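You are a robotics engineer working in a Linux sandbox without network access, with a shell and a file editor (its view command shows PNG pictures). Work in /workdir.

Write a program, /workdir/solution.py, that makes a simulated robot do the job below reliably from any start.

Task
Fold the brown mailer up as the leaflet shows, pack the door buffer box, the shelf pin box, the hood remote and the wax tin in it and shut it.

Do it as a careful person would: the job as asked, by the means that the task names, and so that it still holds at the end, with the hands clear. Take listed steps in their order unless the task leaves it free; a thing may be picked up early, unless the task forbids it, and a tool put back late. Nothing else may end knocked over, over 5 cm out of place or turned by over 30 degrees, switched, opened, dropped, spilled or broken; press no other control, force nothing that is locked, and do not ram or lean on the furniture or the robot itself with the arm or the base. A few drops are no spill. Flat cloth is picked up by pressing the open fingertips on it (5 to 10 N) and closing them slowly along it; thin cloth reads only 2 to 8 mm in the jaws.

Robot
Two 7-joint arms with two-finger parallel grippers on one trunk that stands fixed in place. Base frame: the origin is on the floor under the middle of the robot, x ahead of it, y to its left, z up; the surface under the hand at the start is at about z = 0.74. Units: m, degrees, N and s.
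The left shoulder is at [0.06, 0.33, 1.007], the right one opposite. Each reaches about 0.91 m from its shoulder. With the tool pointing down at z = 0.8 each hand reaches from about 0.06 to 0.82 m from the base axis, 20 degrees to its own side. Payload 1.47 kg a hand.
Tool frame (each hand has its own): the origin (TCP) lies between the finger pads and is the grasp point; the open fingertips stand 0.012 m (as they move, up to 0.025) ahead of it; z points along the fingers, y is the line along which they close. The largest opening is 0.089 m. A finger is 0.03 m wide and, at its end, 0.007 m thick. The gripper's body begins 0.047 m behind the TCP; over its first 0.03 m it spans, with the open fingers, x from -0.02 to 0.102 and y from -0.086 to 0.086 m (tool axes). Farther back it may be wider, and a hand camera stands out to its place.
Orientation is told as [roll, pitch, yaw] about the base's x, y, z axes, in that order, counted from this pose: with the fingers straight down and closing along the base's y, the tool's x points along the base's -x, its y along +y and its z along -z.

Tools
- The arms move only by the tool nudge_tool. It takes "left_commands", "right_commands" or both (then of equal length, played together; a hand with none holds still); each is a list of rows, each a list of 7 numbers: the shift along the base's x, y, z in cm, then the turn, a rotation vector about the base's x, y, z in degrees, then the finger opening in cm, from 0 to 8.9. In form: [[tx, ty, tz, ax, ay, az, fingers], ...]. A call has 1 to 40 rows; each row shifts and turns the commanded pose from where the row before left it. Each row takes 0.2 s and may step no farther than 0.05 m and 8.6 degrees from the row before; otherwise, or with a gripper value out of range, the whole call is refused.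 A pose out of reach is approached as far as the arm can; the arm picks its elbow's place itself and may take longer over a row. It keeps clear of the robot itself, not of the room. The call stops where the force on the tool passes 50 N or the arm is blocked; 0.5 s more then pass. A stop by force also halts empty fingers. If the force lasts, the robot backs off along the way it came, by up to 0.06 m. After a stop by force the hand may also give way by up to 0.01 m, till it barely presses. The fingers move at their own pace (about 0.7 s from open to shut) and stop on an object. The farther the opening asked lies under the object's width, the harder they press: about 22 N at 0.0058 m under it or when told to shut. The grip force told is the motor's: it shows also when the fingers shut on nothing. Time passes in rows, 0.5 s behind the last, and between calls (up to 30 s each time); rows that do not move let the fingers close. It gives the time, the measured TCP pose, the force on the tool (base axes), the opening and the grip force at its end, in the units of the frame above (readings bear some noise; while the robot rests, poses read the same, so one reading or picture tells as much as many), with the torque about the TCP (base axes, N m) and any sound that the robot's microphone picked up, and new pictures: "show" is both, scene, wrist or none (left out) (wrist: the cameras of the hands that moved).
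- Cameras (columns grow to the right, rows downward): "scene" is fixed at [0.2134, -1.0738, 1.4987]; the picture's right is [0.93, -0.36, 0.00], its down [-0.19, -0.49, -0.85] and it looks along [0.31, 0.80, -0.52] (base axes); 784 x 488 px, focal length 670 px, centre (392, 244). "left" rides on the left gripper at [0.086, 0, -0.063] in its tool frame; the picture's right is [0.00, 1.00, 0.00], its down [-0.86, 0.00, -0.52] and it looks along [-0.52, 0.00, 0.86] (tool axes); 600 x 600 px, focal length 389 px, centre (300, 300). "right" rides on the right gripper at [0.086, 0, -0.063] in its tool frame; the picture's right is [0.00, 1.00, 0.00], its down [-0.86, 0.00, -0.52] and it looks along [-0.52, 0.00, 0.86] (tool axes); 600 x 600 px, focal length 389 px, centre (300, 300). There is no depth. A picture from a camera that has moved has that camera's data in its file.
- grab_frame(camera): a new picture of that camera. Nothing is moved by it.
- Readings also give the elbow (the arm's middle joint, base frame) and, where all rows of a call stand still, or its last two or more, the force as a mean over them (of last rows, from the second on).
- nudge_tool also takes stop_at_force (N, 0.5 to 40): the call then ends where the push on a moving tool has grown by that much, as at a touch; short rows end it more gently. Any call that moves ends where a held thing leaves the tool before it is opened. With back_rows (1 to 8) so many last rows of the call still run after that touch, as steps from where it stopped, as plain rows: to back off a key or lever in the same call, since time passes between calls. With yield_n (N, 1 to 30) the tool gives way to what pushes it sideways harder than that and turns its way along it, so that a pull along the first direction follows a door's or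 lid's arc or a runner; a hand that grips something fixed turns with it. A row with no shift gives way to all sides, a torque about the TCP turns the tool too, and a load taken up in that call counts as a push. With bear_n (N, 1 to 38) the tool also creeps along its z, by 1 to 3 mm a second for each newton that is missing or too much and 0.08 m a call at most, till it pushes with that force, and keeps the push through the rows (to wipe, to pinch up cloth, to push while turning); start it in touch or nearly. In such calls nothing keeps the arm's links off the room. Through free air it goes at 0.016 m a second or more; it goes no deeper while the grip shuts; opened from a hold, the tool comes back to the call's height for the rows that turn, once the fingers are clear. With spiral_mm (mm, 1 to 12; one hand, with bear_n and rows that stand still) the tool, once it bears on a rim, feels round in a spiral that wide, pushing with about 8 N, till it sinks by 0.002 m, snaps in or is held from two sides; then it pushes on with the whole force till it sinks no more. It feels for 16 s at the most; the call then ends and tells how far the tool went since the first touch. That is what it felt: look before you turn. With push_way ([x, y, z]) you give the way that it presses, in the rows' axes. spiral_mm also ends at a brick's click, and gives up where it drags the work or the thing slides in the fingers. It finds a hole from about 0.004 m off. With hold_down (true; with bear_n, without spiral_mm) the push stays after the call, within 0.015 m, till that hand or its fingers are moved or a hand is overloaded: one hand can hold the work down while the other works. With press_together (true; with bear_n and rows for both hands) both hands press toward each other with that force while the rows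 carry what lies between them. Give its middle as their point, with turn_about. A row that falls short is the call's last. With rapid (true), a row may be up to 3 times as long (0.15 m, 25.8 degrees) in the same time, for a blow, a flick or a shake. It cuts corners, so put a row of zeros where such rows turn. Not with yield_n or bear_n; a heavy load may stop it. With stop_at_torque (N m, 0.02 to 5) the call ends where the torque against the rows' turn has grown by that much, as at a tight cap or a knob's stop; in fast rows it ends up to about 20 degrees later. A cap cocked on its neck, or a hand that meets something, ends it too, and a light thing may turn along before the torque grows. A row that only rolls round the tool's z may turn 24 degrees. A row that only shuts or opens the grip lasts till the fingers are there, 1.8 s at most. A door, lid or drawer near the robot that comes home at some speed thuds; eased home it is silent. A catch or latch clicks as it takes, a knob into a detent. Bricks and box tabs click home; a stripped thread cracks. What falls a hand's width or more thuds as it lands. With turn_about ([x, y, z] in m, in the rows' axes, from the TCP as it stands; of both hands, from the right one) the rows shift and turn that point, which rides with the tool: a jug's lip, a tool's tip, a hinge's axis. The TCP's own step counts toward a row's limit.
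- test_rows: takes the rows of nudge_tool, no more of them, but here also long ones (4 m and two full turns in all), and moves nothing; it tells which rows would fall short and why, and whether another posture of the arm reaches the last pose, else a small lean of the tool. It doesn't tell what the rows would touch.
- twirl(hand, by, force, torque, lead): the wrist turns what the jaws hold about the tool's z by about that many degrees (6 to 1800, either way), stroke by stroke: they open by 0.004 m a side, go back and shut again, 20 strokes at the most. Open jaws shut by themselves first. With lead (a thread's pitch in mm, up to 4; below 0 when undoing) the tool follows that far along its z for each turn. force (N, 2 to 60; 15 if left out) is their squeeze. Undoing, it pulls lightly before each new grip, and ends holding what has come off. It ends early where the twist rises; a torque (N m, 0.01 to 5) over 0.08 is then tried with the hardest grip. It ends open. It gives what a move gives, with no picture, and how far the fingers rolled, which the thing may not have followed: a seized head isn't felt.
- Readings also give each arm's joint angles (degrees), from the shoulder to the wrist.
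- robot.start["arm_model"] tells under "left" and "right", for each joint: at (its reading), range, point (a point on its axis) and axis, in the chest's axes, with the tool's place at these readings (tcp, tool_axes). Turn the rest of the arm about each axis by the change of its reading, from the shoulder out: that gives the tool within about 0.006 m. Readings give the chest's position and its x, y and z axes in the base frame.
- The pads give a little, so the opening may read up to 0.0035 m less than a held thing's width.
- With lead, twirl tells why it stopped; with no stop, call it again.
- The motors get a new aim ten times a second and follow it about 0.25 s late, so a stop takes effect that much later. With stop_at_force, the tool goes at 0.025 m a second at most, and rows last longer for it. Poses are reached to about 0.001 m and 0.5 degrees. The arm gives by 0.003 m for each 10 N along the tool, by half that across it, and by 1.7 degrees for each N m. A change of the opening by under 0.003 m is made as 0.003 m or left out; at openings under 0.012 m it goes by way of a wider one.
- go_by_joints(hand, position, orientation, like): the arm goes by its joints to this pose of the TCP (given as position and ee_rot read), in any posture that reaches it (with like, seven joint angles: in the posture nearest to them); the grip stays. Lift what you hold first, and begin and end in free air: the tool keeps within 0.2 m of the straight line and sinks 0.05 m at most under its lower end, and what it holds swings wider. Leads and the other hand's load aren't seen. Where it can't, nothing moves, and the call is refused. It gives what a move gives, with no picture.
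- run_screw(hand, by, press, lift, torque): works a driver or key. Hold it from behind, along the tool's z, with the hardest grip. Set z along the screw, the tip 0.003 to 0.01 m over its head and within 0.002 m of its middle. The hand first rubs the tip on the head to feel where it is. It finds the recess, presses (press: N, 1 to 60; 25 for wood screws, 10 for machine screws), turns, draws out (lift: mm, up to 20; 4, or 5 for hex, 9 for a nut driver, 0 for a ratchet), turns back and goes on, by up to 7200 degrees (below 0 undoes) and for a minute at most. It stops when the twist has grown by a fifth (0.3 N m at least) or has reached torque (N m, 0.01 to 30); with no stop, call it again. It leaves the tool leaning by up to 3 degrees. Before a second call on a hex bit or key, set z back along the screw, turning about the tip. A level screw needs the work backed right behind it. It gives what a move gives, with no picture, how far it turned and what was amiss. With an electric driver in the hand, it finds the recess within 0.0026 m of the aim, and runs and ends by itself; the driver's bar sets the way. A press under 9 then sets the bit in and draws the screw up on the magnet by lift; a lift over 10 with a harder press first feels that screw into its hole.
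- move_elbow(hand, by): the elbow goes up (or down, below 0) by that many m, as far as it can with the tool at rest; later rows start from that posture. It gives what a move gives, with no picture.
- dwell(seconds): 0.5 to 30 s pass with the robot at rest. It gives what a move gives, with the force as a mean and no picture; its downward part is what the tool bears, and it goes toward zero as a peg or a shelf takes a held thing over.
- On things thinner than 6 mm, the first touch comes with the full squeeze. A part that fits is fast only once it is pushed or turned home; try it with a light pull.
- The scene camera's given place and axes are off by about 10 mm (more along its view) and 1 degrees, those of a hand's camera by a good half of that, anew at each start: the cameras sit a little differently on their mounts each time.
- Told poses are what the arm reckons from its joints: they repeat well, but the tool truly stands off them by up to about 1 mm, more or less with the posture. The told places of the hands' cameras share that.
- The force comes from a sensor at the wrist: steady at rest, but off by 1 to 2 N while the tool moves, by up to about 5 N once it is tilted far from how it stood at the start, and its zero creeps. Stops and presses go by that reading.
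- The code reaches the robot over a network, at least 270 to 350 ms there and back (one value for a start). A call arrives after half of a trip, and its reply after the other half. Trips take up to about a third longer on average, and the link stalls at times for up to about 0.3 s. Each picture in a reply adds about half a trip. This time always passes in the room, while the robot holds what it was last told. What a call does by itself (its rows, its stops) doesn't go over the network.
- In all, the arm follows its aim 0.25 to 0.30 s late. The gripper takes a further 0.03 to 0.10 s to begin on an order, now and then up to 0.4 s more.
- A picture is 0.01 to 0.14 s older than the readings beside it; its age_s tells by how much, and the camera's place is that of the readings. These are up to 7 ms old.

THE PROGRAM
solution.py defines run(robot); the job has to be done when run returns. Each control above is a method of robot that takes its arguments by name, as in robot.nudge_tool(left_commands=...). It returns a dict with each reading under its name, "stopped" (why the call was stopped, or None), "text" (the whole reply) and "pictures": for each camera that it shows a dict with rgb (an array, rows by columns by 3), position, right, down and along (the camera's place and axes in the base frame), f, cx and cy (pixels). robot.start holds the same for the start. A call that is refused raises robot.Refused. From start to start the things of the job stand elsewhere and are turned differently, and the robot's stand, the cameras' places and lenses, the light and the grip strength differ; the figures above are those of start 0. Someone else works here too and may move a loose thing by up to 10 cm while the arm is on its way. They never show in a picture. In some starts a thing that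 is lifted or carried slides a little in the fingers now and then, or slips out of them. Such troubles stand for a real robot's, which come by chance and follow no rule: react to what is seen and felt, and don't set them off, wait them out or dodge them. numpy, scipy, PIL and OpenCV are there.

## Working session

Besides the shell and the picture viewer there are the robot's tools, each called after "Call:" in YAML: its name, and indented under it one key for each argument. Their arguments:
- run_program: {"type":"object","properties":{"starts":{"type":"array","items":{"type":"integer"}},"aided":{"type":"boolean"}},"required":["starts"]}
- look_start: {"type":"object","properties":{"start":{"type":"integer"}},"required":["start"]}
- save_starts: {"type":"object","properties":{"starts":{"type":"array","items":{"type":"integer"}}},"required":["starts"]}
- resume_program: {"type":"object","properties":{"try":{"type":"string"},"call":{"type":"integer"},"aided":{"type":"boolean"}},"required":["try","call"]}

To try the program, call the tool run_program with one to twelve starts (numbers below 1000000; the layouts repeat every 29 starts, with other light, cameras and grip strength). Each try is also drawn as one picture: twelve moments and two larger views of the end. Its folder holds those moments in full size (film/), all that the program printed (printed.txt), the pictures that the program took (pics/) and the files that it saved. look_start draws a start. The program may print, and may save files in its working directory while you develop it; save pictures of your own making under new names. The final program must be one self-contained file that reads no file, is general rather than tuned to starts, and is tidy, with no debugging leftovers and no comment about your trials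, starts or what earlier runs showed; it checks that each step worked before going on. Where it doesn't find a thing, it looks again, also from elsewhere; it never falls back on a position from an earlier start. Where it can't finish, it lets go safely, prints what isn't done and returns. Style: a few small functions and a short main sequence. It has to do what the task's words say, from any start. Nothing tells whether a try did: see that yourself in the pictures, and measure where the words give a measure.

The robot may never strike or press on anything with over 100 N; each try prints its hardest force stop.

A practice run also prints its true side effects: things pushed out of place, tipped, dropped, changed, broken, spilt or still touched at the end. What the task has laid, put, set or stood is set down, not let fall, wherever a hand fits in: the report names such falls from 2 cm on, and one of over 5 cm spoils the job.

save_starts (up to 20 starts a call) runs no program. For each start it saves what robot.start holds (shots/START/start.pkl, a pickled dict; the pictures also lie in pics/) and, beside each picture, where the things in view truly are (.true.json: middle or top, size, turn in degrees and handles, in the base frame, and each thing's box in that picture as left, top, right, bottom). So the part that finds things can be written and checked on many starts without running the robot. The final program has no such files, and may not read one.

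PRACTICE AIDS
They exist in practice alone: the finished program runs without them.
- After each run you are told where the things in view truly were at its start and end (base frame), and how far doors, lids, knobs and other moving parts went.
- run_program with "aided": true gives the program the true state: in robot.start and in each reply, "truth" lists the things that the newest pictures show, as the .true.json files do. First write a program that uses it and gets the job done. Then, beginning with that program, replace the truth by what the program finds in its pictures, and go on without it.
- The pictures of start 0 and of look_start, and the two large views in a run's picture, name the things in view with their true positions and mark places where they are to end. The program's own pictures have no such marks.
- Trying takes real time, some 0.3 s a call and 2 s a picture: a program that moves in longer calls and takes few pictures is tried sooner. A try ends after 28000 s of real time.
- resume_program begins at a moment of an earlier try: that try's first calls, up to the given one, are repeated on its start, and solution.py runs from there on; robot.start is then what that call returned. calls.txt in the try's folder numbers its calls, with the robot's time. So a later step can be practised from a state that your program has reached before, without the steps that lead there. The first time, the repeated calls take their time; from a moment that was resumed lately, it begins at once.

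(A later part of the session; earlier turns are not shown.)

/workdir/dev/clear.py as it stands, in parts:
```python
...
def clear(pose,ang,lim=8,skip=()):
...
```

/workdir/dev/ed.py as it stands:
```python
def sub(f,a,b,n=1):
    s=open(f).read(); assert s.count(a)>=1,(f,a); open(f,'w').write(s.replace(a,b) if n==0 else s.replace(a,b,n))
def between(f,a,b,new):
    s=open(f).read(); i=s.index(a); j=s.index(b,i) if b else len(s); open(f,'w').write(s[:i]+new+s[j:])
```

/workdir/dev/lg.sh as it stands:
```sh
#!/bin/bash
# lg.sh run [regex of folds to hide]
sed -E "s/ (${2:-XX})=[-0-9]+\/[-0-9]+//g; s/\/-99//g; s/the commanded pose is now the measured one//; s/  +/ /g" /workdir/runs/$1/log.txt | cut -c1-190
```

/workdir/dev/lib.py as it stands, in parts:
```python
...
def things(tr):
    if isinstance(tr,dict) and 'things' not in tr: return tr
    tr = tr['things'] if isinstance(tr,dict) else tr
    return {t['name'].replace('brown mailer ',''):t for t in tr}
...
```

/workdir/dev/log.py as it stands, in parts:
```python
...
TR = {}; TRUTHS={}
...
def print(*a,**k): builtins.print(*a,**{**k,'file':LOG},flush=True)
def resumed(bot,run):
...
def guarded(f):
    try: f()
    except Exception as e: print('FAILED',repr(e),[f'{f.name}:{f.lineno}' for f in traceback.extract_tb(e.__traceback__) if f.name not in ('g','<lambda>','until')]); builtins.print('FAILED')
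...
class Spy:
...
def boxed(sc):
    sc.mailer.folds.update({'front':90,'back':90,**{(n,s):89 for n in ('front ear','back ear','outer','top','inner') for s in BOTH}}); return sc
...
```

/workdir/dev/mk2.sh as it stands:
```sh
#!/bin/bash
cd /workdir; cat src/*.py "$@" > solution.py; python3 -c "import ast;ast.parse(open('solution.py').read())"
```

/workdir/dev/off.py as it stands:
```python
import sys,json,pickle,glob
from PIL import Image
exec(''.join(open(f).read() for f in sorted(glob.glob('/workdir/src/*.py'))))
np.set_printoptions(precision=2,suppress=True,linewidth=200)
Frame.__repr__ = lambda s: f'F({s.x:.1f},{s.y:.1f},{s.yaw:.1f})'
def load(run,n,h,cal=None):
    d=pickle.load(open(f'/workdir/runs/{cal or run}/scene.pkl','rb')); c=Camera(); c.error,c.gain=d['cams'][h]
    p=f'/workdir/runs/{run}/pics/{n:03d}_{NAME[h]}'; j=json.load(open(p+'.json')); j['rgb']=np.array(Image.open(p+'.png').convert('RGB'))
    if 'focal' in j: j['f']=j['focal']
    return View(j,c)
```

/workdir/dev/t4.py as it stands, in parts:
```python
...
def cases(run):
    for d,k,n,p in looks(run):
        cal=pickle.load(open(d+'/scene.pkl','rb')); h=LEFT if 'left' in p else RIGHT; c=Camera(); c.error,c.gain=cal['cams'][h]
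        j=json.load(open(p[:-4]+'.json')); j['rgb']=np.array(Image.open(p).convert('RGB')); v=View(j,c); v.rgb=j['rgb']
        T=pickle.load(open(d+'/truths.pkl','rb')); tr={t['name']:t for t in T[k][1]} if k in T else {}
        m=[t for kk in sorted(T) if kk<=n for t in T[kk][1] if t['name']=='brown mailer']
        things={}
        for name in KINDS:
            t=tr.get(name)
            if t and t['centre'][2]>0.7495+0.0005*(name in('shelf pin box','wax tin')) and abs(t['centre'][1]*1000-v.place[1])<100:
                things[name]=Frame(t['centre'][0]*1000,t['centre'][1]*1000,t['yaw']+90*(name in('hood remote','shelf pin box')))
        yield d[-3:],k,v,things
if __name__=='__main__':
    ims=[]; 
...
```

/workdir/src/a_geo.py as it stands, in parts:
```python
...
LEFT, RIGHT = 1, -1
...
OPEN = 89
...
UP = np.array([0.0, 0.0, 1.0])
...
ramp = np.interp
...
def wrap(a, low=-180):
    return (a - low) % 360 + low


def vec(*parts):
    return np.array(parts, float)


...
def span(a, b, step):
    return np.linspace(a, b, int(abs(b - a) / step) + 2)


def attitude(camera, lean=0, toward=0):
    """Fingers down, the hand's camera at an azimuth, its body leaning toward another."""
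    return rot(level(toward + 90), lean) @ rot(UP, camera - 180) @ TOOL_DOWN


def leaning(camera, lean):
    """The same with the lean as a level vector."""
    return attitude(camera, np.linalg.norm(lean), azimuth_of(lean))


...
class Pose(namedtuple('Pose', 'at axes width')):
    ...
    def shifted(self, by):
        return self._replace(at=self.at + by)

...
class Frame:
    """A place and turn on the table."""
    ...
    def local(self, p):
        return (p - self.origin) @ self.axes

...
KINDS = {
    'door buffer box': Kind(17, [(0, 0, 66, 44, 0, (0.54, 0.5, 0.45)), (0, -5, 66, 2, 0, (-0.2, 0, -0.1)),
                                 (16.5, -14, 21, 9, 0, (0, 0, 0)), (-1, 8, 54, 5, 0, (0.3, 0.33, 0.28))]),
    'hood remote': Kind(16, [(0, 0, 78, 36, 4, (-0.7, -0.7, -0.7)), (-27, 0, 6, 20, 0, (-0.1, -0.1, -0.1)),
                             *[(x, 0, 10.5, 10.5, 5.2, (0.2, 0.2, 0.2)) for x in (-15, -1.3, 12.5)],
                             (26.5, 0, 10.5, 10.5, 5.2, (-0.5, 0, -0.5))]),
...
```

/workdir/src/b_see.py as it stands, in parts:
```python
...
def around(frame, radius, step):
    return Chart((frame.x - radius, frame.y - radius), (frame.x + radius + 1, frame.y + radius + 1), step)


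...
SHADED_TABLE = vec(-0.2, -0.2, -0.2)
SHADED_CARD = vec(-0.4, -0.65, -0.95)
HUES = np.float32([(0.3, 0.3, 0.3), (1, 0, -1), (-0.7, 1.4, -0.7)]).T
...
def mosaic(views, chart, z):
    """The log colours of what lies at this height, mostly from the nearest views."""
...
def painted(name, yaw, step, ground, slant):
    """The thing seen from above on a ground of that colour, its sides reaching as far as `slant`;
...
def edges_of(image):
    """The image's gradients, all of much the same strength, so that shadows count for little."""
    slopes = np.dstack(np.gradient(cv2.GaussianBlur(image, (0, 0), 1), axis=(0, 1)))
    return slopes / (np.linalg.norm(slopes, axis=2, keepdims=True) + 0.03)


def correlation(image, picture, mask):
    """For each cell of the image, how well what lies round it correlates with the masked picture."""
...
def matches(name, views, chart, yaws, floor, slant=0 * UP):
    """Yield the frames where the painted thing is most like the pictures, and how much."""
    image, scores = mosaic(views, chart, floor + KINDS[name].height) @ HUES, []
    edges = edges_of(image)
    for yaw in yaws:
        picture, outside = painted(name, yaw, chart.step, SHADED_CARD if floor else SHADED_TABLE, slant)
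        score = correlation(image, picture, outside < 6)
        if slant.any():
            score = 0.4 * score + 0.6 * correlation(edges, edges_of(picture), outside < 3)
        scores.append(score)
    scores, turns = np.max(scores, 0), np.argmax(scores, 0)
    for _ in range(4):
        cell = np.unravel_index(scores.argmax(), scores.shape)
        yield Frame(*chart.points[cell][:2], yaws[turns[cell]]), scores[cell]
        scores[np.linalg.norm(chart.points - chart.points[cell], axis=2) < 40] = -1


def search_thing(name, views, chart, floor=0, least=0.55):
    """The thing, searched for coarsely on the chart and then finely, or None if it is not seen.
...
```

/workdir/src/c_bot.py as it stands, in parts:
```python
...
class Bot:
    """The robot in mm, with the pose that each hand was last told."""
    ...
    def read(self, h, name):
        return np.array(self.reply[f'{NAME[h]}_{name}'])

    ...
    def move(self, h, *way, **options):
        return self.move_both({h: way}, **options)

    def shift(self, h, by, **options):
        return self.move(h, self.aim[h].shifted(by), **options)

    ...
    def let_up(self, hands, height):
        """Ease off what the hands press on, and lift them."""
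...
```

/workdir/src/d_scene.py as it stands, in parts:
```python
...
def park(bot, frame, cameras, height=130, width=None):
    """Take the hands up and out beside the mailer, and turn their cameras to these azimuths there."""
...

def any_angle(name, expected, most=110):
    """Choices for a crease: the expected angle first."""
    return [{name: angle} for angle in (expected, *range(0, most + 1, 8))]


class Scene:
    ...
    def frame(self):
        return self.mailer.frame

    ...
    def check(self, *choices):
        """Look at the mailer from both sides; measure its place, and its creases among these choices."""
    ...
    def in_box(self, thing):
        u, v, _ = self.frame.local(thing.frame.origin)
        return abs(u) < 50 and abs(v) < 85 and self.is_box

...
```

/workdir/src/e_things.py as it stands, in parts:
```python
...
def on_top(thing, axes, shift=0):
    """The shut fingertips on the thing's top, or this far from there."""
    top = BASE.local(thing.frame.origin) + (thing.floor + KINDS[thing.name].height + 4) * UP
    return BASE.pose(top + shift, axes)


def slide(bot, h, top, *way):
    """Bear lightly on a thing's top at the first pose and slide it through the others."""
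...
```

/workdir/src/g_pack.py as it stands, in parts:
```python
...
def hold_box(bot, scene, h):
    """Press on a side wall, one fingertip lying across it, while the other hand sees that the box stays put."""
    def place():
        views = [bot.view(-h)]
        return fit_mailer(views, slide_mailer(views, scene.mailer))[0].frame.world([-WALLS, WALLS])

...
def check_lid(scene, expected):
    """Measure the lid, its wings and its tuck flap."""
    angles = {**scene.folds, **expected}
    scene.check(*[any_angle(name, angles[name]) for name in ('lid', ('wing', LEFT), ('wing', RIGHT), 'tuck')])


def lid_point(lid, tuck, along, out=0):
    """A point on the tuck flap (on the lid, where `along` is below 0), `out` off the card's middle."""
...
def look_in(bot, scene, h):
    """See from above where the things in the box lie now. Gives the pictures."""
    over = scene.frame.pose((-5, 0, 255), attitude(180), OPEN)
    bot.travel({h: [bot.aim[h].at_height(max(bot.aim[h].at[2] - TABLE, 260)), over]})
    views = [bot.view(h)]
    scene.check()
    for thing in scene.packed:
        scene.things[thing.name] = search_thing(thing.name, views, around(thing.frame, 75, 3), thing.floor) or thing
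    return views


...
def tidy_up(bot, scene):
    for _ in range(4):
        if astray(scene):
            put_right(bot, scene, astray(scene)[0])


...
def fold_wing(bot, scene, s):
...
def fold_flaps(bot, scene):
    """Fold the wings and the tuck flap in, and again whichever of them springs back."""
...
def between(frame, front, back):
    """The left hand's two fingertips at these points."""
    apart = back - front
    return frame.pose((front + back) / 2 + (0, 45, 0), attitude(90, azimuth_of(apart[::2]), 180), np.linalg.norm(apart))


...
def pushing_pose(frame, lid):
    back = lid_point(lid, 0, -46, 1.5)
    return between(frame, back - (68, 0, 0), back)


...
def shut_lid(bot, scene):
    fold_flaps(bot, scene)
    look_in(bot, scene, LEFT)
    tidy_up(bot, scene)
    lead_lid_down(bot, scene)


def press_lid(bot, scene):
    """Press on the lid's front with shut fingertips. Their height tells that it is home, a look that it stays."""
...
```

View /tmp/m.png

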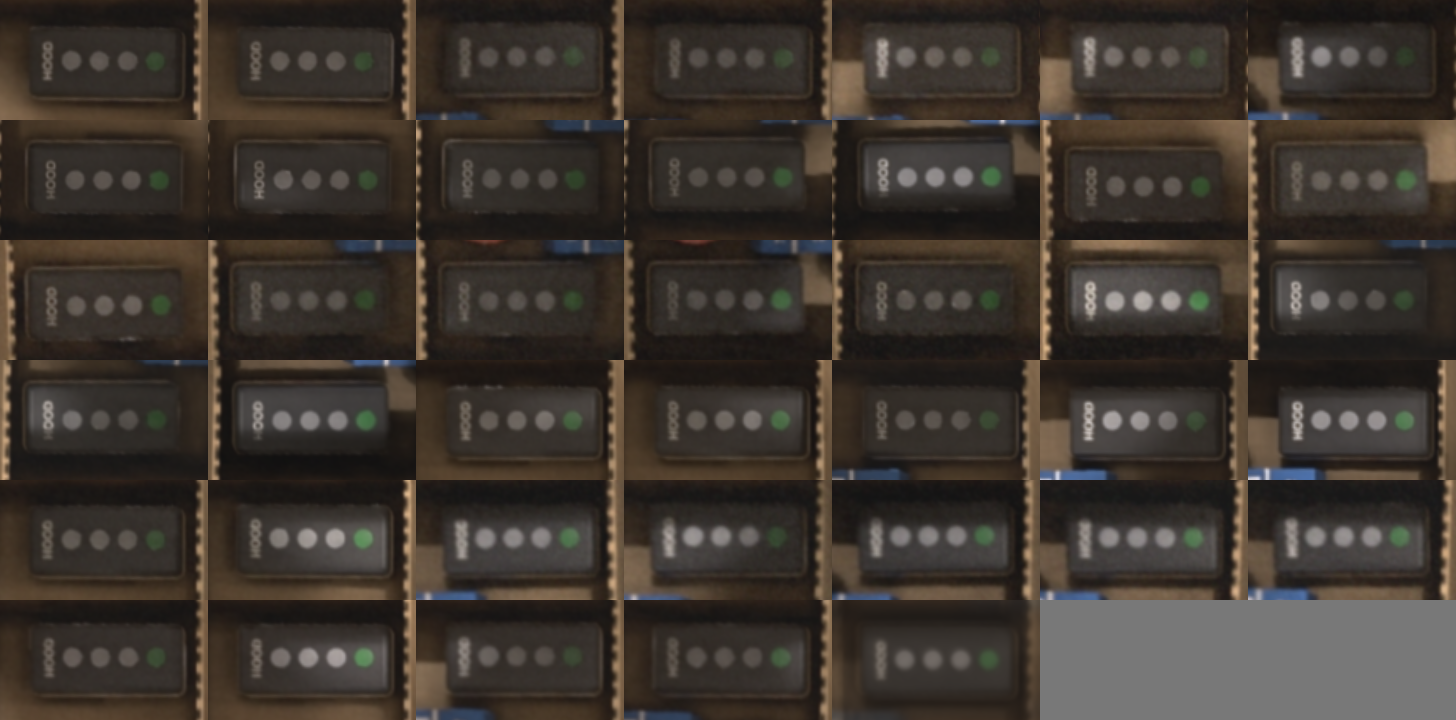

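```bash
cd /workdir && cat > dev/t5.py <<'EOF'
exec(open('/workdir/dev/t4.py').read().split("if __name__")[0])
from multiprocessing import Pool
cv2.setNumThreads(1)
M=[6]
def matches(name, views, chart, yaws, floor, slant=0 * UP):
    image, scores = mosaic(views, chart, floor + KINDS[name].height) @ HUES, []
    edges = edges_of(image)
    margin=M[0]
    for yaw in yaws:
        picture, outside = painted(name, yaw, chart.step, SHADED_CARD if floor else SHADED_TABLE, slant*(margin>0))
        score = correlation(image, picture, outside < margin)
        if slant.any():
            score = 0.4 * score + 0.6 * correlation(edges, edges_of(picture), outside < margin-3)
        scores.append(score)
    scores, turns = np.max(scores, 0), np.argmax(scores, 0)
    for _ in range(4):
        cell = np.unravel_index(scores.argmax(), scores.shape)
        LAST.append(scores[cell]) if slant.any() else None
        yield Frame(*chart.points[cell][:2], yaws[turns[cell]]), scores[cell]
        scores[np.linalg.norm(chart.points - chart.points[cell], axis=2) < 40] = -1
LAST=[]
C=list(cases('108'))
def one(a):
    i,name,m=a; s,k,v,things=C[i]; M[0]=m; LAST.clear()
    c=Frame(v.place[0]+90,v.place[1],0)
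    r=search_thing(name,[v],around(c,120,3),3,0)
    t=things.get(name)
    return (max(LAST),)+((r.frame.x-t.x,r.frame.y-t.y,wrap(2*(r.frame.yaw-t.yaw))/2*(name!='wax tin')) if t else (np.nan,)*3)
with Pool(8) as P:
  for name,m in [('hood remote',m) for m in (6,3,0,-2)]+[(n,6) for n in KINDS if n!='hood remote']:
    R=np.array(P.map(one,[(i,name,m) for i in range(len(C))])); ok=~np.isnan(R[:,1])
    print(name,m,ok.sum(),'score',np.percentile(R[ok,0],[0,10,50]),'mean',R[ok,1:].mean(0),'std',R[ok,1:].std(0),'max',abs(R[ok,1:]).max(0),'absent',np.sort(R[~ok,0])[-3:])
EOF
nproc; time python3 dev/t5.py
```

```text
2
hood remote 6 45 score [0.4  0.43 0.47] mean [0.3  0.33 1.36] std [0.97 1.74 3.07] max [2.7 4.5 7. ] absent []
hood remote 3 45 score [0.49 0.51 0.55] mean [0.48 0.02 0.73] std [0.99 1.64 2.42] max [2.7 4.5 6. ] absent []
hood remote 0 45 score [0.71 0.73 0.75] mean [ 0.68  0.4  -0.16] std [0.93 1.15 0.76] max [2.7 3.5 2. ] absent []
hood remote -2 45 score [0.76 0.79 0.81] mean [ 0.73  0.49 -0.24] std [0.93 1.2  0.67] max [2.7 3.5 2. ] absent []
door buffer box 6 36 score [0.73 0.76 0.8 ] mean [ 0.67  0.32 -0.28] std [0.95 0.88 0.65] max [2.9 2.1 2. ] absent [0.49 0.51 0.51]
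shelf pin box 6 28 score [0.78 0.79 0.82] mean [ 0.54  0.46 -0.11] std [0.97 1.04 0.49] max [2.1 2.2 1. ] absent [0.42 0.45 0.47]
wax tin 6 20 score [0.6  0.65 0.67] mean [0.17 0.68 0.  ] std [1.26 1.02 0.  ] max [2.7 2.4 0. ] absent [0.3  0.3  0.31]
real	8m30.871s
user	16m37.259s
sys	0m0.680s
```

```bash
cd /workdir && cat > /tmp/e1.py <<'EOF'
exec(open('dev/ed.py').read())
sub('src/b_see.py','''    """Yield the frames where the painted thing is most like the pictures, and how much."""
    image, scores = mosaic(views, chart, floor + KINDS[name].height) @ HUES, []
    edges = edges_of(image)
    for yaw in yaws:
        picture, outside = painted(name, yaw, chart.step, SHADED_CARD if floor else SHADED_TABLE, slant)
        score = correlation(image, picture, outside < 6)
        if slant.any():
            score = 0.4 * score + 0.6 * correlation(edges, edges_of(picture), outside < 3)
''','''    """Yield the frames where the painted thing is most like the pictures, and how much.
    In the box the remote is as dark as the shade round it, so there only its top is compared."""
    image, scores = mosaic(views, chart, floor + KINDS[name].height) @ HUES, []
    edges, margin = edges_of(image), -2 if floor and name == 'hood remote' else 6
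    for yaw in yaws:
        picture, outside = painted(name, yaw, chart.step, SHADED_CARD if floor else SHADED_TABLE, slant * (margin > 0))
        score = correlation(image, picture, outside < margin)
        if slant.any():
            score = 0.4 * score + 0.6 * correlation(edges, edges_of(picture), outside < margin - 3)
''')
EOF
python3 /tmp/e1.py; awk 'length>120{print FILENAME":"FNR}' src/*.py
cat > dev/x.py <<'EOF'
def truths(bot,sc,tag):
    bot.robot.grab_frame(camera='scene'); o=[]
    for n in KINDS:
        t=TR.get(n)
        if t: o.append(f"{n[0]}{sc.frame.local(np.array(t['centre'])*1000)} y{wrap(2*(t['yaw']+90*(n in('hood remote','shelf pin box'))-sc.frame.yaw))/2:.0f} t{t['tilt']}")
    print('TRUE',tag,*o)
def misplace(bot,sc,name,*tos,off=(0,0,0)):
    v=sc.frame.local(sc.things[name].frame.origin)[1]; h=LEFT if v>0 else RIGHT
    frame,thing=hold_box(bot,sc,-h),sc.things[name]; start=frame.local(thing.frame.origin)
    def pose(at):
        axes = leaning(180, [-18, h * ramp(h * at[1], [-10, 45, 75], [20, 0, -14])])
        return on_top(thing, frame.axes @ axes, frame.axes @ (at - start + (12, -h * 6, 0)+off))
    park(bot, frame, {h: 180}, 160, 0)
    slide(bot,h,pose(start),*[pose(vec(*t,0)) for t in tos]); bot.let_up([-h],50); look_in(bot,sc,h); truths(bot,sc,'misplaced '+name)
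def run(robot):
    bot=Bot(Spy(robot))
    def f():
        sc=boxed(resumed(bot,'108_start717')); sc.check(); look_in(bot,sc,LEFT); truths(bot,sc,'start')
        misplace(bot,sc,'door buffer box',(-28,-70)); misplace(bot,sc,'hood remote',(-22,74)); misplace(bot,sc,'wax tin',(-38,20))
        tidy_up(bot,sc); truths(bot,sc,'tidied')
        fold_flaps(bot,sc)
        misplace(bot,sc,'door buffer box',(-28,-70)); misplace(bot,sc,'hood remote',(-22,74))
        shut_lid(bot,sc); press_lid(bot,sc); print(sc.shut); truths(bot,sc,'end')
    guarded(f)
EOF
dev/mk2.sh dev/log.py dev/x.py
```

```text
(no output)
```

Call:
resume_program:
  try: "108_start717"
  call: 393
  aided: true

```text
start 717: the program ran to its end; ended at 1931 s after 337 calls; force stops 0; side effects: none; picture: runs/109_start717/film.png
truly, at the start (base frame, m): brown mailer middle [0.571, -0.006, 0.741], turned -109.0 degrees; door buffer box middle [0.501, -0.342, 0.748], turned -89.0 degrees; brown mailer inside top [0.575, -0.007, 0.743], turned -109.0 degrees; shelf pin box middle [0.791, 0.192, 0.749], turned -134.0 degrees; hood remote middle [0.632, -0.295, 0.748], turned -77.0 degrees; wax tin middle [0.674, 0.306, 0.749], turned -53.0 degrees; brown mailer left front ear middle [0.527, 0.138, 0.741], turned to -0.0 degrees (shut 90.0, open 0.0); brown mailer front wall middle [0.486, 0.024, 0.741], turned to 0.0 degrees (shut 90.0, open 0.0); brown mailer left outer wall middle [0.614, 0.117, 0.741], turned to -0.0 degrees (shut 90.0, open 0.0); brown mailer left wall top middle [0.625, 0.15, 0.741], turned to 0.0 degrees (shut 90.0, open 0.0); brown mailer left inner wall middle [0.637, 0.182, 0.741], turned to 0.0 degrees (shut 90.0, open 0.0); brown mailer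 right front ear middle [0.447, -0.09, 0.741], turned to -0.0 degrees (shut 90.0, open 0.0); brown mailer right inner wall middle [0.505, -0.193, 0.741], turned to 0.0 degrees (shut 90.0, open 0.0); brown mailer right wall top middle [0.516, -0.161, 0.741], turned to 0.0 degrees (shut 90.0, open 0.0); brown mailer right outer wall middle [0.528, -0.128, 0.741], turned to -0.0 degrees (shut 90.0, open 0.0); brown mailer left back ear middle [0.695, 0.079, 0.741], turned to 0.0 degrees (shut 90.0, open 0.0)
truly, at the end (base frame, m): brown mailer left wall top middle [0.494, 0.088, 0.805], turned to 86.2 degrees (shut 90.0, open 0.0); brown mailer right wall top middle [0.489, -0.103, 0.804], turned to 93.3 degrees (shut 90.0, open 0.0); brown mailer right lid wing middle [0.489, -0.095, 0.779], turned to 89.0 degrees (shut 90.0, open 0.0); brown mailer right outer wall middle [0.488, -0.106, 0.773], turned to 89.6 degrees (shut 90.0, open 0.0); brown mailer left lid wing middle [0.495, 0.08, 0.779], turned to 89.0 degrees (shut 90.0, open 0.0); brown mailer left outer wall middle [0.494, 0.091, 0.773], turned to 89.6 degrees (shut 90.0, open 0.0); brown mailer left inner wall middle [0.494, 0.084, 0.774], turned to 93.1 degrees (shut 90.0, open 0.0); brown mailer right inner wall middle [0.489, -0.099, 0.773], turned to 86.0 degrees (shut 90.0, open 0.0); brown mailer lid middle [0.492, -0.008, 0.803], turned to 90.9 degrees (shut 90.0, open 0.0); brown mailer back wall middle [0.55, -0.009, 0.773], turned to 91.0 degrees (shut 90.0, open 0.0); brown mailer tuck flap middle [0.435, -0.006, 0.773], turned to 88.7 degrees (shut 90.0, open 0.0); brown mailer front wall middle [0.432, -0.006, 0.773], turned to 89.3 degrees (shut 90.0, open 0.0)
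truly, parts that move: brown mailer left front ear turns from 90 (shut) to 0 (open) degrees: -0 at the start, -2 to 137 on the way, 89.5 at the end; brown mailer front wall turns from 90 (shut) to 0 (open) degrees: 0 at the start, 0 to 135.9 on the way, 89.3 at the end; brown mailer left outer wall turns from 90 (shut) to 0 (open) degrees: -0 at the start, -0 to 90.4 on the way, 89.6 at the end; brown mailer left wall top turns from 90 (shut) to 0 (open) degrees: 0 at the start, -0.9 to 98.2 on the way, 86.2 at the end; brown mailer left inner wall turns from 90 (shut) to 0 (open) degrees: 0 at the start, 0 to 107 on the way, 93.1 at the end; brown mailer right front ear turns from 90 (shut) to 0 (open) degrees: -0 at the start, -2 to 138 on the way, 89.5 at the end; brown mailer right inner wall turns from 90 (shut) to 0 (open) degrees: 0 at the start, 0 to 107.4 on the way, 86 at the end; brown mailer right wall top turns from 90 (shut) to 0 (open) degrees: 0 at the start, -0.6 to 98.9 on the way, 93.3 at the end
```

```bash
cd /workdir && dev/lg.sh 109_start717 'f|b|feL|feR|beL|beR|oL|oR|toL|toR|iL|iR' | grep -v "^  *in box\|^ hold" | cut -c1-220
```

```text
#3 F(489.0,-7.0,-2.0) 0.00 err[0. 0. 0.]
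#6 F(489.6,-6.2,-2.2) 0.97 err[ 0.6 0.8 -0.1]
#12 F(489.8,-6.1,-2.1) 0.97 err[ 0.8 0.9 -0.1]
 look_in 12 d[ -5. -57.2] y2 e[0.7 0.9 1. ] h[-6.3 64.8] y-2 e[ 0.9 1.9 -1. ] s[29.8 5.1] y0 e[-1.2 1.8 0. ] w[-22.2 5.2] y0 e[-1.2 0.9 -0. ] []
TRUE start d[ -5.7 -58.1 11. ] y1 t0 h[-7.2 62.9 11. ] y-1 t0 s[31.1 3.3 12. ] y0 t0 w[-21. 4.3 12. ] y37 t0
#36 F(489.8,-6.2,-2.3) 0.97 err[-0.2 0.8 -0.3]
 look_in 36 d[-24.6 -67. ] y0 e[-0.5 1.9 0. ] h[-6.3 63.8] y0 e[1.1 0.9 1. ] s[29.8 5.1] y0 e[-1.2 1.7 0. ] w[-22.2 5.2] y0 e[-1.2 0.9 -0. ] ['door buffer box']
TRUE misplaced door buffer box d[-24. -68.9 11. ] y0 t0 h[-7.3 62.9 11. ] y-1 t0 s[31.1 3.4 12. ] y0 t0 w[-21. 4.3 12. ] y37 t0
#60 F(489.8,-6.3,-2.1) 0.98 err[-0.2 0.7 -0.1]
 look_in 60 d[-24.6 -67. ] y0 e[-0.3 1.6 0. ] h[-16.5 70.4] y0 e[0.9 0.7 0. ] s[29.8 5.1] y0 e[-1.2 1.6 0. ] w[-21.2 6.2] y0 e[-0.2 1.7 -0. ] ['door buffer box', 'hood remote']
TRUE misplaced hood remote d[-24.3 -68.6 11. ] y0 t0 h[-17.4 69.7 11. ] y0 t0 s[31.1 3.5 12. ] y0 t0 w[-21. 4.5 12. ] y37 t0
#84 F(491.2,-5.3,-1.6) 0.97 err[ 0.2 1.7 -0.4]
 not seen door buffer box [0.465, -0.073, 0.751]
 not seen wax tin [0.458, 0.01, 0.752]
 look_in 84 d[-24.6 -67. ] y0 e[-0.2 1.4 -0.4] h[-16.5 70.4] y2 e[1.6 0.5 1. ] s[29.8 5.1] y-0 e[-0.8 1.9 0. ] w[-21.2 6.2] y0 e[12.1 -8.5 -0. ] ['door buffer box', 'hood remote']
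TRUE misplaced wax tin d[-24.4 -68.4 11. ] y1 t0 h[-18.1 69.9 11. ] y1 t0 s[30.7 3.2 12. ] y-0 t0 w[-33.6 14.4 12. ] y38 t0
== 85 put_right door buffer box t=1204
#108 F(492.2,-6.2,-2.1) 0.95 err[ 0.2 0.8 -0.4]
 not seen wax tin [0.459, 0.01, 0.752]
 look_in 108 d[-11. -56.5] y2 e[1.1 0.8 1. ] h[-16.6 71.4] y2 e[1.3 0.8 2. ] s[29.8 5.1] y0 e[-0.8 0.8 0. ] w[-21.2 6.2] y0 e[12.2 -9.1 -0. ] ['hood remote']
== 108 put_right hood remote t=1273
#131 F(492.4,-6.2,-2.1) 0.97 err[ 0.4 0.8 -0.4]
 not seen wax tin [0.459, 0.01, 0.752]
 look_in 131 d[-11.9 -56.5] y0 e[ 0.4 0.8 -1. ] h[-6.3 63.8] y-2 e[ 0.5 1.8 -1. ] s[29.8 5.1] y0 e[-1.6 0.8 0. ] w[-21.2 6.2] y0 e[12.4 -9.1 -0. ] []
TRUE tidied d[-12.3 -57.3 11. ] y1 t0 h[-6.7 62. 11. ] y-1 t0 s[31.4 4.3 12. ] y0 t0 w[-34. 14.9 12. ] y38 t0
== 132 fold_wing t=1338
#149 F(491.7,-7.0,-3.4) 0.94 err[ 0.7 1. -0.5] wiR=90/87
== 149 fold_wing t=1401
#166 F(491.4,-6.6,-2.7) 0.94 err[ 0.4 1.4 -0.1] wiL=79/85 wiR=90/87
== 166 crease_tuck t=1457
#183 F(491.3,-6.2,-2.1) 0.96 err[0.3 0.8 0.2] t=48/50 wiL=74/85 wiR=85/87
#207 F(491.3,-6.3,-2.3) 0.96 err[0.3 1.7 0. ] t=48/50 wiL=74/85 wiR=81/87
 not seen wax tin [0.458, 0.01, 0.752]
 look_in 207 d[-24.5 -66. ] y0 e[0.2 1.7 0. ] h[-6.3 61.8] y-2 e[ 0.6 0.7 -1. ] s[29.8 5.1] y0 e[-0.6 1.5 0. ] w[-21.2 6.2] y0 e[12.4 -9.2 -0. ] ['door buffer box']
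TRUE misplaced door buffer box d[-24.6 -67.7 11. ] y0 t0 h[-6.8 61.1 11. ] y-1 t0 s[30.5 3.6 12. ] y0 t0 w[-34. 15. 12.] y37 t0
#232 F(491.0,-6.2,-2.2) 0.96 err[-0. 1.8 0.2] t=48/50 wiL=72/85 wiR=80/87
 not seen wax tin [0.458, 0.01, 0.752]
 look_in 232 d[-23.5 -66. ] y0 e[1. 1.7 0. ] h[-16.7 71.4] y0 e[1. 1.8 0. ] s[30.8 5.1] y0 e[-0. 1.7 0. ] w[-21.2 6.2] y0 e[12. -9.2 -0. ] ['door buffer box', 'hood remote']
TRUE misplaced hood remote d[-24.5 -67.7 11. ] y0 t0 h[-17.6 69.6 11. ] y0 t0 s[30.9 3.4 12. ] y0 t0 w[-33.6 15. 12. ] y37 t0
== 233 shut_lid t=1631
#239 F(491.0,-6.3,-2.2) 0.96 err[0. 1.7 0.1] t=48/50 wiL=73/85 wiR=81/87
 not seen wax tin [0.458, 0.01, 0.752]
 look_in 239 d[-24.5 -66. ] y0 e[0. 1.7 0. ] h[-16.6 70.4] y2 e[1.1 0.7 2. ] s[30.8 5.1] y0 e[0.1 1.6 0. ] w[-21.2 6.2] y0 e[12.1 -9.3 -0. ] ['door buffer box', 'hood remote']
== 239 put_right door buffer box t=1666
#263 F(491.2,-6.2,-2.2) 0.93 err[0.2 0.8 0.1] t=41/44 wiL=71/85 wiR=81/87
 look_in 263 d[-10.9 -56.5] y0 e[ 1.1 0.8 -1. ] h[-16.6 70.4] y2 e[1.3 0.8 2. ] s[29.8 5.1] y0 e[-0.8 1.7 0. ] w[-33.6 15.8] y0 e[ 0.2 0.8 -0. ] ['hood remote', 'wax tin']
== 263 put_right hood remote t=1731
#287 F(491.1,-6.2,-2.2) 0.95 err[0.1 1.8 0.1] t=42/44 wiL=72/85 wiR=80/87
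 look_in 287 d[-10.8 -56.5] y0 e[ 1.1 0.8 -1. ] h[-8.4 63.7] y-2 e[ 0.1 1.8 -1. ] s[30.8 5.1] y0 e[0.1 1.8 0. ] w[-33.7 16.8] y0 e[ 0.1 1.9 -0. ] ['wax tin']
== 287 put_right wax tin t=1794
#311 F(491.2,-6.4,-1.9) 0.96 err[ 0.2 1.6 -0.2] t=42/44 wiL=72/85 wiR=80/87
 look_in 311 d[-10.8 -56.5] y-0 e[ 0.5 0.5 -1. ] h[-7.4 63.8] y-2 e[ 1.9 1.6 -1. ] s[30.8 5.1] y-0 e[0.2 1.7 0. ] w[-22.2 3.2] y0 e[-0.8 1.5 -0. ] []
== 311 lead_lid_down t=1862
#329 F(491.0,-6.6,-1.6) 0.98 err[0. 1.4 0.1] l=83/85 t=87/94 wiL=72/89 wiR=80/89
== 329 press_lid t=1911
 331 pressed |l [-38.8 0.2 62.4] F[0.5 0.1 3.1] w0
#336 F(491.4,-6.6,-1.7) 0.99 err[0.4 1.4 0.1] l=84/91 t=85 wiL=72/89 wiR=80/89
True
TRUE end d[-11.7 -56.8 11. ] y1 t0 h[-8.2 62.4 11. ] y-1 t0 s[31.6 3.5 12. ] y-0 t0 w[-21.4 2. 12. ] y38 t0
```

```bash
cd /workdir && cat > /tmp/e1.py <<'EOF'
exec(open('dev/ed.py').read())
sub('src/g_pack.py','''    over = scene.frame.pose((-5, 0, 255), attitude(180), OPEN)''','''    over = scene.frame.pose((22, 0, 258), attitude(180), OPEN)''')
sub('src/g_pack.py','''        scene.things[thing.name] = search_thing(thing.name, views, around(thing.frame, 75, 3), thing.floor) or thing
''','''        found = search_thing(thing.name, views, around(thing.frame, 75, 3), thing.floor, 0.4)
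        scene.things[thing.name] = found if found and scene.in_box(found) else thing
''')
s=open('dev/x.py').read()
s=s[:s.index('def run(')]+'''
def bend_lid(bot,sc,to):
    frame=hold_box(bot,sc,RIGHT); park(bot,frame,{LEFT:90},290,OPEN)
    bot.move(LEFT,pushing_pose(frame,0).shifted(frame.axes@(15,0,130))._replace(width=OPEN)); 
    P=lambda a:between(frame,lid_point(a,0,-10,1.5)-(85,0,0),lid_point(a,0,-10,1.5))
    bot.move(LEFT,P(-4).shifted(70*UP),P(-4)); bot.move(LEFT,*[P(a) for a in span(-4,to,4)],step=10); bot.move(LEFT,*[P(a) for a in span(to,12,4)]);bot.shift(LEFT,100*UP)
    bot.let_up([RIGHT],50); check_lid(sc,{'lid':15})
def run(robot):
    bot=Bot(Spy(robot))
    def f():
        sc=boxed(resumed(bot,'108_start717')); sc.check(); look_in(bot,sc,LEFT); truths(bot,sc,'start')
        misplace(bot,sc,'wax tin',(-38,20))
        tidy_up(bot,sc); truths(bot,sc,'tidied')
        fold_wing(bot,sc,RIGHT); fold_wing(bot,sc,LEFT)
        bend_lid(bot,sc,48)
        fold_flaps(bot,sc)
        bend_lid(bot,sc,48)
        shut_lid(bot,sc); press_lid(bot,sc); print(sc.shut); truths(bot,sc,'end')
    guarded(f)
'''
open('dev/x.py','w').write(s)
EOF
python3 /tmp/e1.py; dev/mk2.sh dev/log.py dev/x.py
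```

```text
(no output)
```

Call:
resume_program:
  try: "108_start717"
  call: 393
  aided: true

```text
start 717: the program ran to its end; ended at 1679 s after 251 calls; force stops 0; side effects: none; picture: runs/110_start717/film.png
truly, at the start (base frame, m): brown mailer middle [0.571, -0.006, 0.741], turned -109.0 degrees; door buffer box middle [0.501, -0.342, 0.748], turned -89.0 degrees; brown mailer inside top [0.575, -0.007, 0.743], turned -109.0 degrees; shelf pin box middle [0.791, 0.192, 0.749], turned -134.0 degrees; hood remote middle [0.632, -0.295, 0.748], turned -77.0 degrees; wax tin middle [0.674, 0.306, 0.749], turned -53.0 degrees; brown mailer left front ear middle [0.527, 0.138, 0.741], turned to -0.0 degrees (shut 90.0, open 0.0); brown mailer front wall middle [0.486, 0.024, 0.741], turned to 0.0 degrees (shut 90.0, open 0.0); brown mailer left outer wall middle [0.614, 0.117, 0.741], turned to -0.0 degrees (shut 90.0, open 0.0); brown mailer left wall top middle [0.625, 0.15, 0.741], turned to 0.0 degrees (shut 90.0, open 0.0); brown mailer left inner wall middle [0.637, 0.182, 0.741], turned to 0.0 degrees (shut 90.0, open 0.0); brown mailer right front ear middle [0.447, -0.09, 0.741], turned to -0.0 degrees (shut 90.0, open 0.0); brown mailer right inner wall middle [0.505, -0.193, 0.741], turned to 0.0 degrees (shut 90.0, open 0.0); brown mailer right wall top middle [0.516, -0.161, 0.741], turned to 0.0 degrees (shut 90.0, open 0.0); brown mailer right outer wall middle [0.528, -0.128, 0.741], turned to -0.0 degrees (shut 90.0, open 0.0); brown mailer left back ear middle [0.695, 0.079, 0.741], turned to 0.0 degrees (shut 90.0, open 0.0)
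truly, at the end (base frame, m): brown mailer middle [0.489, -0.008, 0.741], turned -91.0 degrees; door buffer box middle [0.482, -0.065, 0.751], turned 180.0 degrees; brown mailer inside top [0.493, -0.008, 0.743], turned -91.0 degrees; shelf pin box middle [0.52, -0.004, 0.752], turned 88.0 degrees; hood remote middle [0.483, 0.055, 0.751], turned 88.0 degrees; wax tin middle [0.468, -0.004, 0.752], turned 35.0 degrees; brown mailer right lid wing middle [0.524, -0.097, 0.863], turned to 86.9 degrees (shut 90.0, open 0.0); brown mailer left lid wing middle [0.528, 0.079, 0.863], turned to 87.3 degrees (shut 90.0, open 0.0); brown mailer tuck flap middle [0.563, -0.009, 0.944], turned to -23.7 degrees (shut 90.0, open 0.0); brown mailer right wall top middle [0.486, -0.103, 0.804], turned to 93.4 degrees (shut 90.0, open 0.0); brown mailer left wall top middle [0.491, 0.087, 0.805], turned to 86.1 degrees (shut 90.0, open 0.0); brown mailer lid middle [0.549, -0.009, 0.862], turned to -2.4 degrees (shut 90.0, open 0.0); brown mailer right outer wall middle [0.486, -0.106, 0.773], turned to 89.6 degrees (shut 90.0, open 0.0); brown mailer right back ear middle [0.519, -0.104, 0.771], turned to 89.5 degrees (shut 90.0, open 0.0); brown mailer left outer wall middle [0.491, 0.091, 0.773], turned to 89.6 degrees (shut 90.0, open 0.0); brown mailer right inner wall middle [0.486, -0.099, 0.773], turned to 86.0 degrees (shut 90.0, open 0.0)
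truly, parts that move: brown mailer left front ear turns from 90 (shut) to 0 (open) degrees: -0 at the start, -0 to 89.5 on the way, 89.5 at the end; brown mailer front wall turns from 90 (shut) to 0 (open) degrees: 0 at the start, 0 to 89.6 on the way, 89.6 at the end; brown mailer left outer wall turns from 90 (shut) to 0 (open) degrees: -0 at the start, -0 to 89.7 on the way, 89.6 at the end; brown mailer left wall top turns from 90 (shut) to 0 (open) degrees: 0 at the start, 0 to 86.1 on the way, 86.1 at the end; brown mailer left inner wall turns from 90 (shut) to 0 (open) degrees: 0 at the start, 0 to 93.3 on the way, 93.2 at the end; brown mailer right front ear turns from 90 (shut) to 0 (open) degrees: -0 at the start, -0 to 89.7 on the way, 89.5 at the end; brown mailer right inner wall turns from 90 (shut) to 0 (open) degrees: 0 at the start, 0 to 86 on the way, 86 at the end; brown mailer right wall top turns from 90 (shut) to 0 (open) degrees: 0 at the start, 0 to 93.4 on the way, 93.4 at the end
FAILED
```

```bash
cd /workdir && dev/lg.sh 110_start717 'f|b|feL|feR|beL|beR|oL|oR|toL|toR|iL|iR' | grep -v "^  *in box\|^ hold" | cut -c1-220
```

```text
#3 F(489.0,-7.0,-2.0) 0.00 err[0. 0. 0.]
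#6 F(489.7,-6.3,-2.2) 0.96 err[ 0.7 0.7 -0.1]
#12 F(489.5,-6.1,-2.2) 0.96 err[ 0.5 0.9 -0.2]
 look_in 12 d[ -5. -57.2] y2 e[0.3 0.9 1. ] h[-6.3 64.8] y0 e[0.7 1.9 1. ] s[30.8 5.1] y0 e[-0.5 1.8 0. ] w[-21.2 5.2] y0 e[-0.5 1. -0. ] []
TRUE start d[ -5.2 -58.1 11. ] y1 t0 h[-6.9 62.9 11. ] y-1 t0 s[31.4 3.3 12. ] y0 t0 w[-20.6 4.3 12. ] y37 t0
#36 F(489.6,-6.0,-2.0) 0.97 err[0.6 1. 0.1]
 look_in 36 d[ -4.9 -58.2] y-0 e[ 0.7 1. -1. ] h[-6.3 63.8] y-2 e[ 0.5 1. -1. ] s[30.8 5.1] y-0 e[-0.4 2.1 0. ] w[-33.7 18.8] y0 e[ 0.6 2. -0. ] ['wax tin']
TRUE misplaced wax tin d[ -5.6 -59.2 11. ] y1 t0 h[-6.8 62.8 11. ] y-1 t0 s[31.3 3.1 12. ] y-0 t0 w[-34.2 16.8 12. ] y38 t0
== 37 put_right wax tin t=1068
#61 F(489.5,-6.3,-1.9) 0.98 err[ 0.5 1.7 -0.2]
 look_in 61 d[ -5. -57.2] y2 e[0.7 1.6 1. ] h[-6.3 64.8] y-0 e[0.4 2.6 0. ] s[29.8 5.1] y-0 e[-0.5 1.7 0. ] w[-21.2 4.2] y0 e[-0.5 1.6 -0. ] []
TRUE tidied d[ -5.6 -58.9 11. ] y1 t0 h[-6.6 62.2 11. ] y-0 t0 s[30.4 3.4 12. ] y-0 t0 w[-20.6 2.7 12. ] y37 t0
== 62 fold_wing -1 t=1135
#79 F(488.5,-7.0,-3.3) 0.96 err[ 0.5 1. -0.3] wiR=90/87
== 79 fold_wing 1 t=1195
#96 F(488.6,-7.0,-2.5) 0.93 err[ 0.6 1. -0.2] wiL=81/87 wiR=90/87
#113 F(488.6,-6.8,-2.0) 0.91 err[-0.4 1.2 0. ] l=13/15 t=0/-12 wiL=84/87 wiR=91/87
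== 113 stand_lid_up t=1288
#129 F(488.4,-6.8,-2.1) 0.87 err[-0.6 1.2 -0. ] l=0/-2 t=0/-12 wiL=89/87 wiR=88/87
== 129 crease_tuck t=1336
#146 F(488.5,-7.1,-1.9) 0.88 err[-0.5 0.9 0.1] l=0/-2 t=0/-19 wiL=90/87 wiR=88/87
== 146 crease_tuck t=1384
 >151 stopped in row 2 (right hand): the held thing left the tool; 
#164 F(487.3,-6.7,-2.4) 0.87 err[0.3 1.3 0.2] l=0/-3 t=0/-19 wiL=90/87 wiR=88/87
== 164 crease_tuck t=1431
#181 F(487.3,-6.8,-2.2) 0.86 err[ 0.3 1.2 -0.1] l=0/-3 t=0/-19 wiL=91/87 wiR=88/87
== 181 crease_tuck t=1478
#199 F(487.9,-6.6,-2.0) 0.87 err[-0.1 1.4 -0.3] l=0/-2 t=0/-19 wiL=91/87 wiR=88/87
== 199 crease_tuck t=1530
#216 F(488.5,-6.6,-1.6) 0.87 err[-0.5 1.4 0.2] t=0/-24 wiL=91/87 wiR=88/87
== 216 crease_tuck t=1579
#234 F(488.4,-6.6,-1.6) 0.88 err[-0.6 1.4 -0.1] l=0/-2 t=0/-24 wiL=90/87 wiR=88/87
== 234 crease_tuck t=1629
#251 F(488.5,-6.4,-1.3) 0.88 err[-0.5 1.6 0.1] l=0/-2 t=0/-24 wiL=90/87 wiR=88/87
FAILED Failed('folding the wings and the tuck flap did not work') ['guarded:1817', 'f:1960', 'fold_flaps:1691']
```

```bash
cd /workdir && grep -n "any_angle" src/*.py && cat > /tmp/e1.py <<'EOF'
exec(open('dev/ed.py').read())
sub('src/d_scene.py','''def any_angle(name, expected, most=110):
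    """Choices for a crease: the expected angle first."""
    return [{name: angle} for angle in (expected, *range(0, most + 1, 8))]''','''def any_angle(name, expected, most=110, least=0):
    """Choices for a crease: the expected angle first."""
    return [{name: angle} for angle in (expected, *range(least, most + 1, 8))]''')
sub('src/g_pack.py','''    angles = {**scene.folds, **expected}
    scene.check(*[any_angle(name, angles[name]) for name in ('lid', ('wing', LEFT), ('wing', RIGHT), 'tuck')])''','''    angles = {**scene.folds, **expected}
    scene.check(*[any_angle(name, angles[name]) for name in ('lid', ('wing', LEFT), ('wing', RIGHT))],
                any_angle('tuck', angles['tuck'] or 1, least=-28))''')
EOF
python3 /tmp/e1.py; dev/mk2.sh dev/log.py dev/x.py
```

```text
src/d_scene.py:42:def any_angle(name, expected, most=110):
src/f_fold.py:45:    scene.check(any_angle('front', 68))
src/f_fold.py:102:    lying = [{**each, 'floor': 0} for each in any_angle('back', 33)]
src/f_fold.py:117:    scene.check(any_angle('back', 69), [{'floor': 0}])
src/f_fold.py:156:    scene.check(any_angle('front', folds['front']), any_angle('back', folds['back']),
src/f_fold.py:157:                any_angle(('back ear', s), 82), any_angle(('front ear', s), 82))
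src/f_fold.py:234:        mailer = choose_folds(views, mailer, any_angle(name, 87, 80))
src/g_pack.py:41:    scene.check(*[any_angle(name, angles[name]) for name in ('lid', ('wing', LEFT), ('wing', RIGHT), 'tuck')])
```

Call:
resume_program:
  try: "108_start717"
  call: 393
  aided: true

```text
start 717: the program ran to its end; ended at 1597 s after 231 calls; force stops 0; side effects: none; picture: runs/111_start717/film.png
truly, at the start (base frame, m): brown mailer middle [0.571, -0.006, 0.741], turned -109.0 degrees; door buffer box middle [0.501, -0.342, 0.748], turned -89.0 degrees; brown mailer inside top [0.575, -0.007, 0.743], turned -109.0 degrees; shelf pin box middle [0.791, 0.192, 0.749], turned -134.0 degrees; hood remote middle [0.632, -0.295, 0.748], turned -77.0 degrees; wax tin middle [0.674, 0.306, 0.749], turned -53.0 degrees; brown mailer left front ear middle [0.527, 0.138, 0.741], turned to -0.0 degrees (shut 90.0, open 0.0); brown mailer front wall middle [0.486, 0.024, 0.741], turned to 0.0 degrees (shut 90.0, open 0.0); brown mailer left outer wall middle [0.614, 0.117, 0.741], turned to -0.0 degrees (shut 90.0, open 0.0); brown mailer left wall top middle [0.625, 0.15, 0.741], turned to 0.0 degrees (shut 90.0, open 0.0); brown mailer left inner wall middle [0.637, 0.182, 0.741], turned to 0.0 degrees (shut 90.0, open 0.0); brown mailer right front ear middle [0.447, -0.09, 0.741], turned to -0.0 degrees (shut 90.0, open 0.0); brown mailer right inner wall middle [0.505, -0.193, 0.741], turned to 0.0 degrees (shut 90.0, open 0.0); brown mailer right wall top middle [0.516, -0.161, 0.741], turned to 0.0 degrees (shut 90.0, open 0.0); brown mailer right outer wall middle [0.528, -0.128, 0.741], turned to -0.0 degrees (shut 90.0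, open 0.0); brown mailer left back ear middle [0.695, 0.079, 0.741], turned to 0.0 degrees (shut 90.0, open 0.0)
truly, at the end (base frame, m): brown mailer right wall top middle [0.491, -0.101, 0.804], turned to 93.3 degrees (shut 90.0, open 0.0); brown mailer left wall top middle [0.481, 0.09, 0.805], turned to 86.1 degrees (shut 90.0, open 0.0); brown mailer right outer wall middle [0.491, -0.104, 0.773], turned to 89.6 degrees (shut 90.0, open 0.0); brown mailer right lid wing middle [0.491, -0.093, 0.779], turned to 89.0 degrees (shut 90.0, open 0.0); brown mailer left outer wall middle [0.48, 0.093, 0.773], turned to 89.6 degrees (shut 90.0, open 0.0); brown mailer left lid wing middle [0.482, 0.082, 0.779], turned to 89.1 degrees (shut 90.0, open 0.0); brown mailer right inner wall middle [0.491, -0.097, 0.773], turned to 86.0 degrees (shut 90.0, open 0.0); brown mailer left inner wall middle [0.481, 0.086, 0.774], turned to 93.2 degrees (shut 90.0, open 0.0); brown mailer lid middle [0.486, -0.006, 0.802], turned to 91.4 degrees (shut 90.0, open 0.0); brown mailer back wall middle [0.544, -0.002, 0.773], turned to 90.9 degrees (shut 90.0, open 0.0); brown mailer front wall middle [0.426, -0.009, 0.773], turned to 89.4 degrees (shut 90.0, open 0.0); brown mailer tuck flap middle [0.429, -0.009, 0.772], turned to 88.2 degrees (shut 90.0, open 0.0)
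truly, parts that move: brown mailer left front ear turns from 90 (shut) to 0 (open) degrees: -0 at the start, -0 to 89.5 on the way, 89.5 at the end; brown mailer front wall turns from 90 (shut) to 0 (open) degrees: 0 at the start, 0 to 89.6 on the way, 89.4 at the end; brown mailer left outer wall turns from 90 (shut) to 0 (open) degrees: -0 at the start, -0 to 89.6 on the way, 89.6 at the end; brown mailer left wall top turns from 90 (shut) to 0 (open) degrees: 0 at the start, 0 to 86.1 on the way, 86.1 at the end; brown mailer left inner wall turns from 90 (shut) to 0 (open) degrees: 0 at the start, 0 to 93.3 on the way, 93.2 at the end; brown mailer right front ear turns from 90 (shut) to 0 (open) degrees: -0 at the start, -0 to 89.8 on the way, 89.5 at the end; brown mailer right inner wall turns from 90 (shut) to 0 (open) degrees: 0 at the start, 0 to 86.1 on the way, 86 at the end; brown mailer right wall top turns from 90 (shut) to 0 (open) degrees: 0 at the start, 0 to 93.3 on the way, 93.3 at the end
```

```bash
cd /workdir && dev/lg.sh 111_start717 'f|b|feL|feR|beL|beR|oL|oR|toL|toR|iL|iR' | grep -v "^  *in box\|^ hold" | cut -c1-220 | tail -n +12
```

```text
TRUE tidied d[ -5.7 -58.9 11. ] y1 t0 h[-7.7 62.1 11. ] y-0 t0 s[31.3 3.3 12. ] y-0 t0 w[-19.7 1.6 12. ] y36 t0
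== 62 fold_wing -1 t=1133
#79 F(488.4,-7.2,-3.1) 0.95 err[ 0.4 0.8 -0.2] t=1/1 wiR=89/87
== 79 fold_wing 1 t=1192
#96 F(487.2,-6.4,-2.2) 0.93 err[ 0.2 1.6 -0.5] t=2/1 wiL=80/85 wiR=91/87
#113 F(489.0,-7.1,-0.8) 0.95 err[-0. 0.9 0.4] l=11/12 t=-9/-12 wiL=80/85 wiR=90/87
== 113 stand_lid_up t=1286
#130 F(488.4,-7.2,-0.8) 0.95 err[-0.6 0.8 -0.3] l=0/-2 t=-12/-12 wiL=80/85 wiR=88/87
== 130 crease_tuck t=1334
#148 F(488.9,-7.0,-0.5) 0.95 err[-0.1 1. 0.1] t=47/50 wiL=79/85 wiR=85/87
#165 F(484.8,-5.2,1.9) 0.97 err[-0.2 0.8 -0.1] l=8/10 t=18/18 wiL=79/85 wiR=84/87
== 165 shut_lid t=1417
== 165 stand_lid_up t=1417
#180 F(484.6,-5.1,2.0) 0.97 err[-0.4 0.9 0. ] t=17/18 wiL=79/85 wiR=87/87
== 180 crease_tuck t=1459
#198 F(484.7,-5.1,2.3) 0.97 err[ 0.7 0.9 -0.3] t=47/49 wiL=77/85 wiR=83/87
#204 F(484.6,-5.1,2.3) 0.97 err[ 0.6 0.9 -0.3] t=47/49 wiL=77/85 wiR=81/87
 look_in 204 d[ -4.9 -57.3] y2 e[1. 0.4 1. ] h[-6.3 63.8] y-0 e[0.7 2.4 0. ] s[29.8 5.1] y-0 e[-0.8 2.1 0. ] w[-21.1 3.3] y-0 e[-0.6 1.3 -0. ] []
== 204 lead_lid_down t=1527
#223 F(485.5,-4.4,3.1) 0.99 err[-0.5 1.6 -0.1] l=84/86 t=86/94 wiL=77/89 wiR=81/89
== 223 press_lid t=1577
 225 pressed |l [-39.2 -0.2 61.6] F[0.6 1.5 3.3] w0
#230 F(485.6,-4.5,3.2) 0.99 err[-0.4 1.5 -0. ] l=84/91 t=86 wiL=77/89 wiR=81/89
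True
TRUE end d[ -5.9 -58.3 11. ] y1 t0 h[-7.2 62. 11. ] y-1 t0 s[30.6 2.8 12. ] y-0 t0 w[-20.6 1.6 12. ] y36 t0
```

```bash
cd /workdir && cat src/*.py > solution.py && cp solution.py dev/final_v3.py && awk 'length>120{print FILENAME":"FNR}' solution.py; python3 -m pyflakes solution.py 2>/dev/null; grep -n "truth\|open(\|pickle" solution.py; wc -l solution.py
```

```text
1796 solution.py
```

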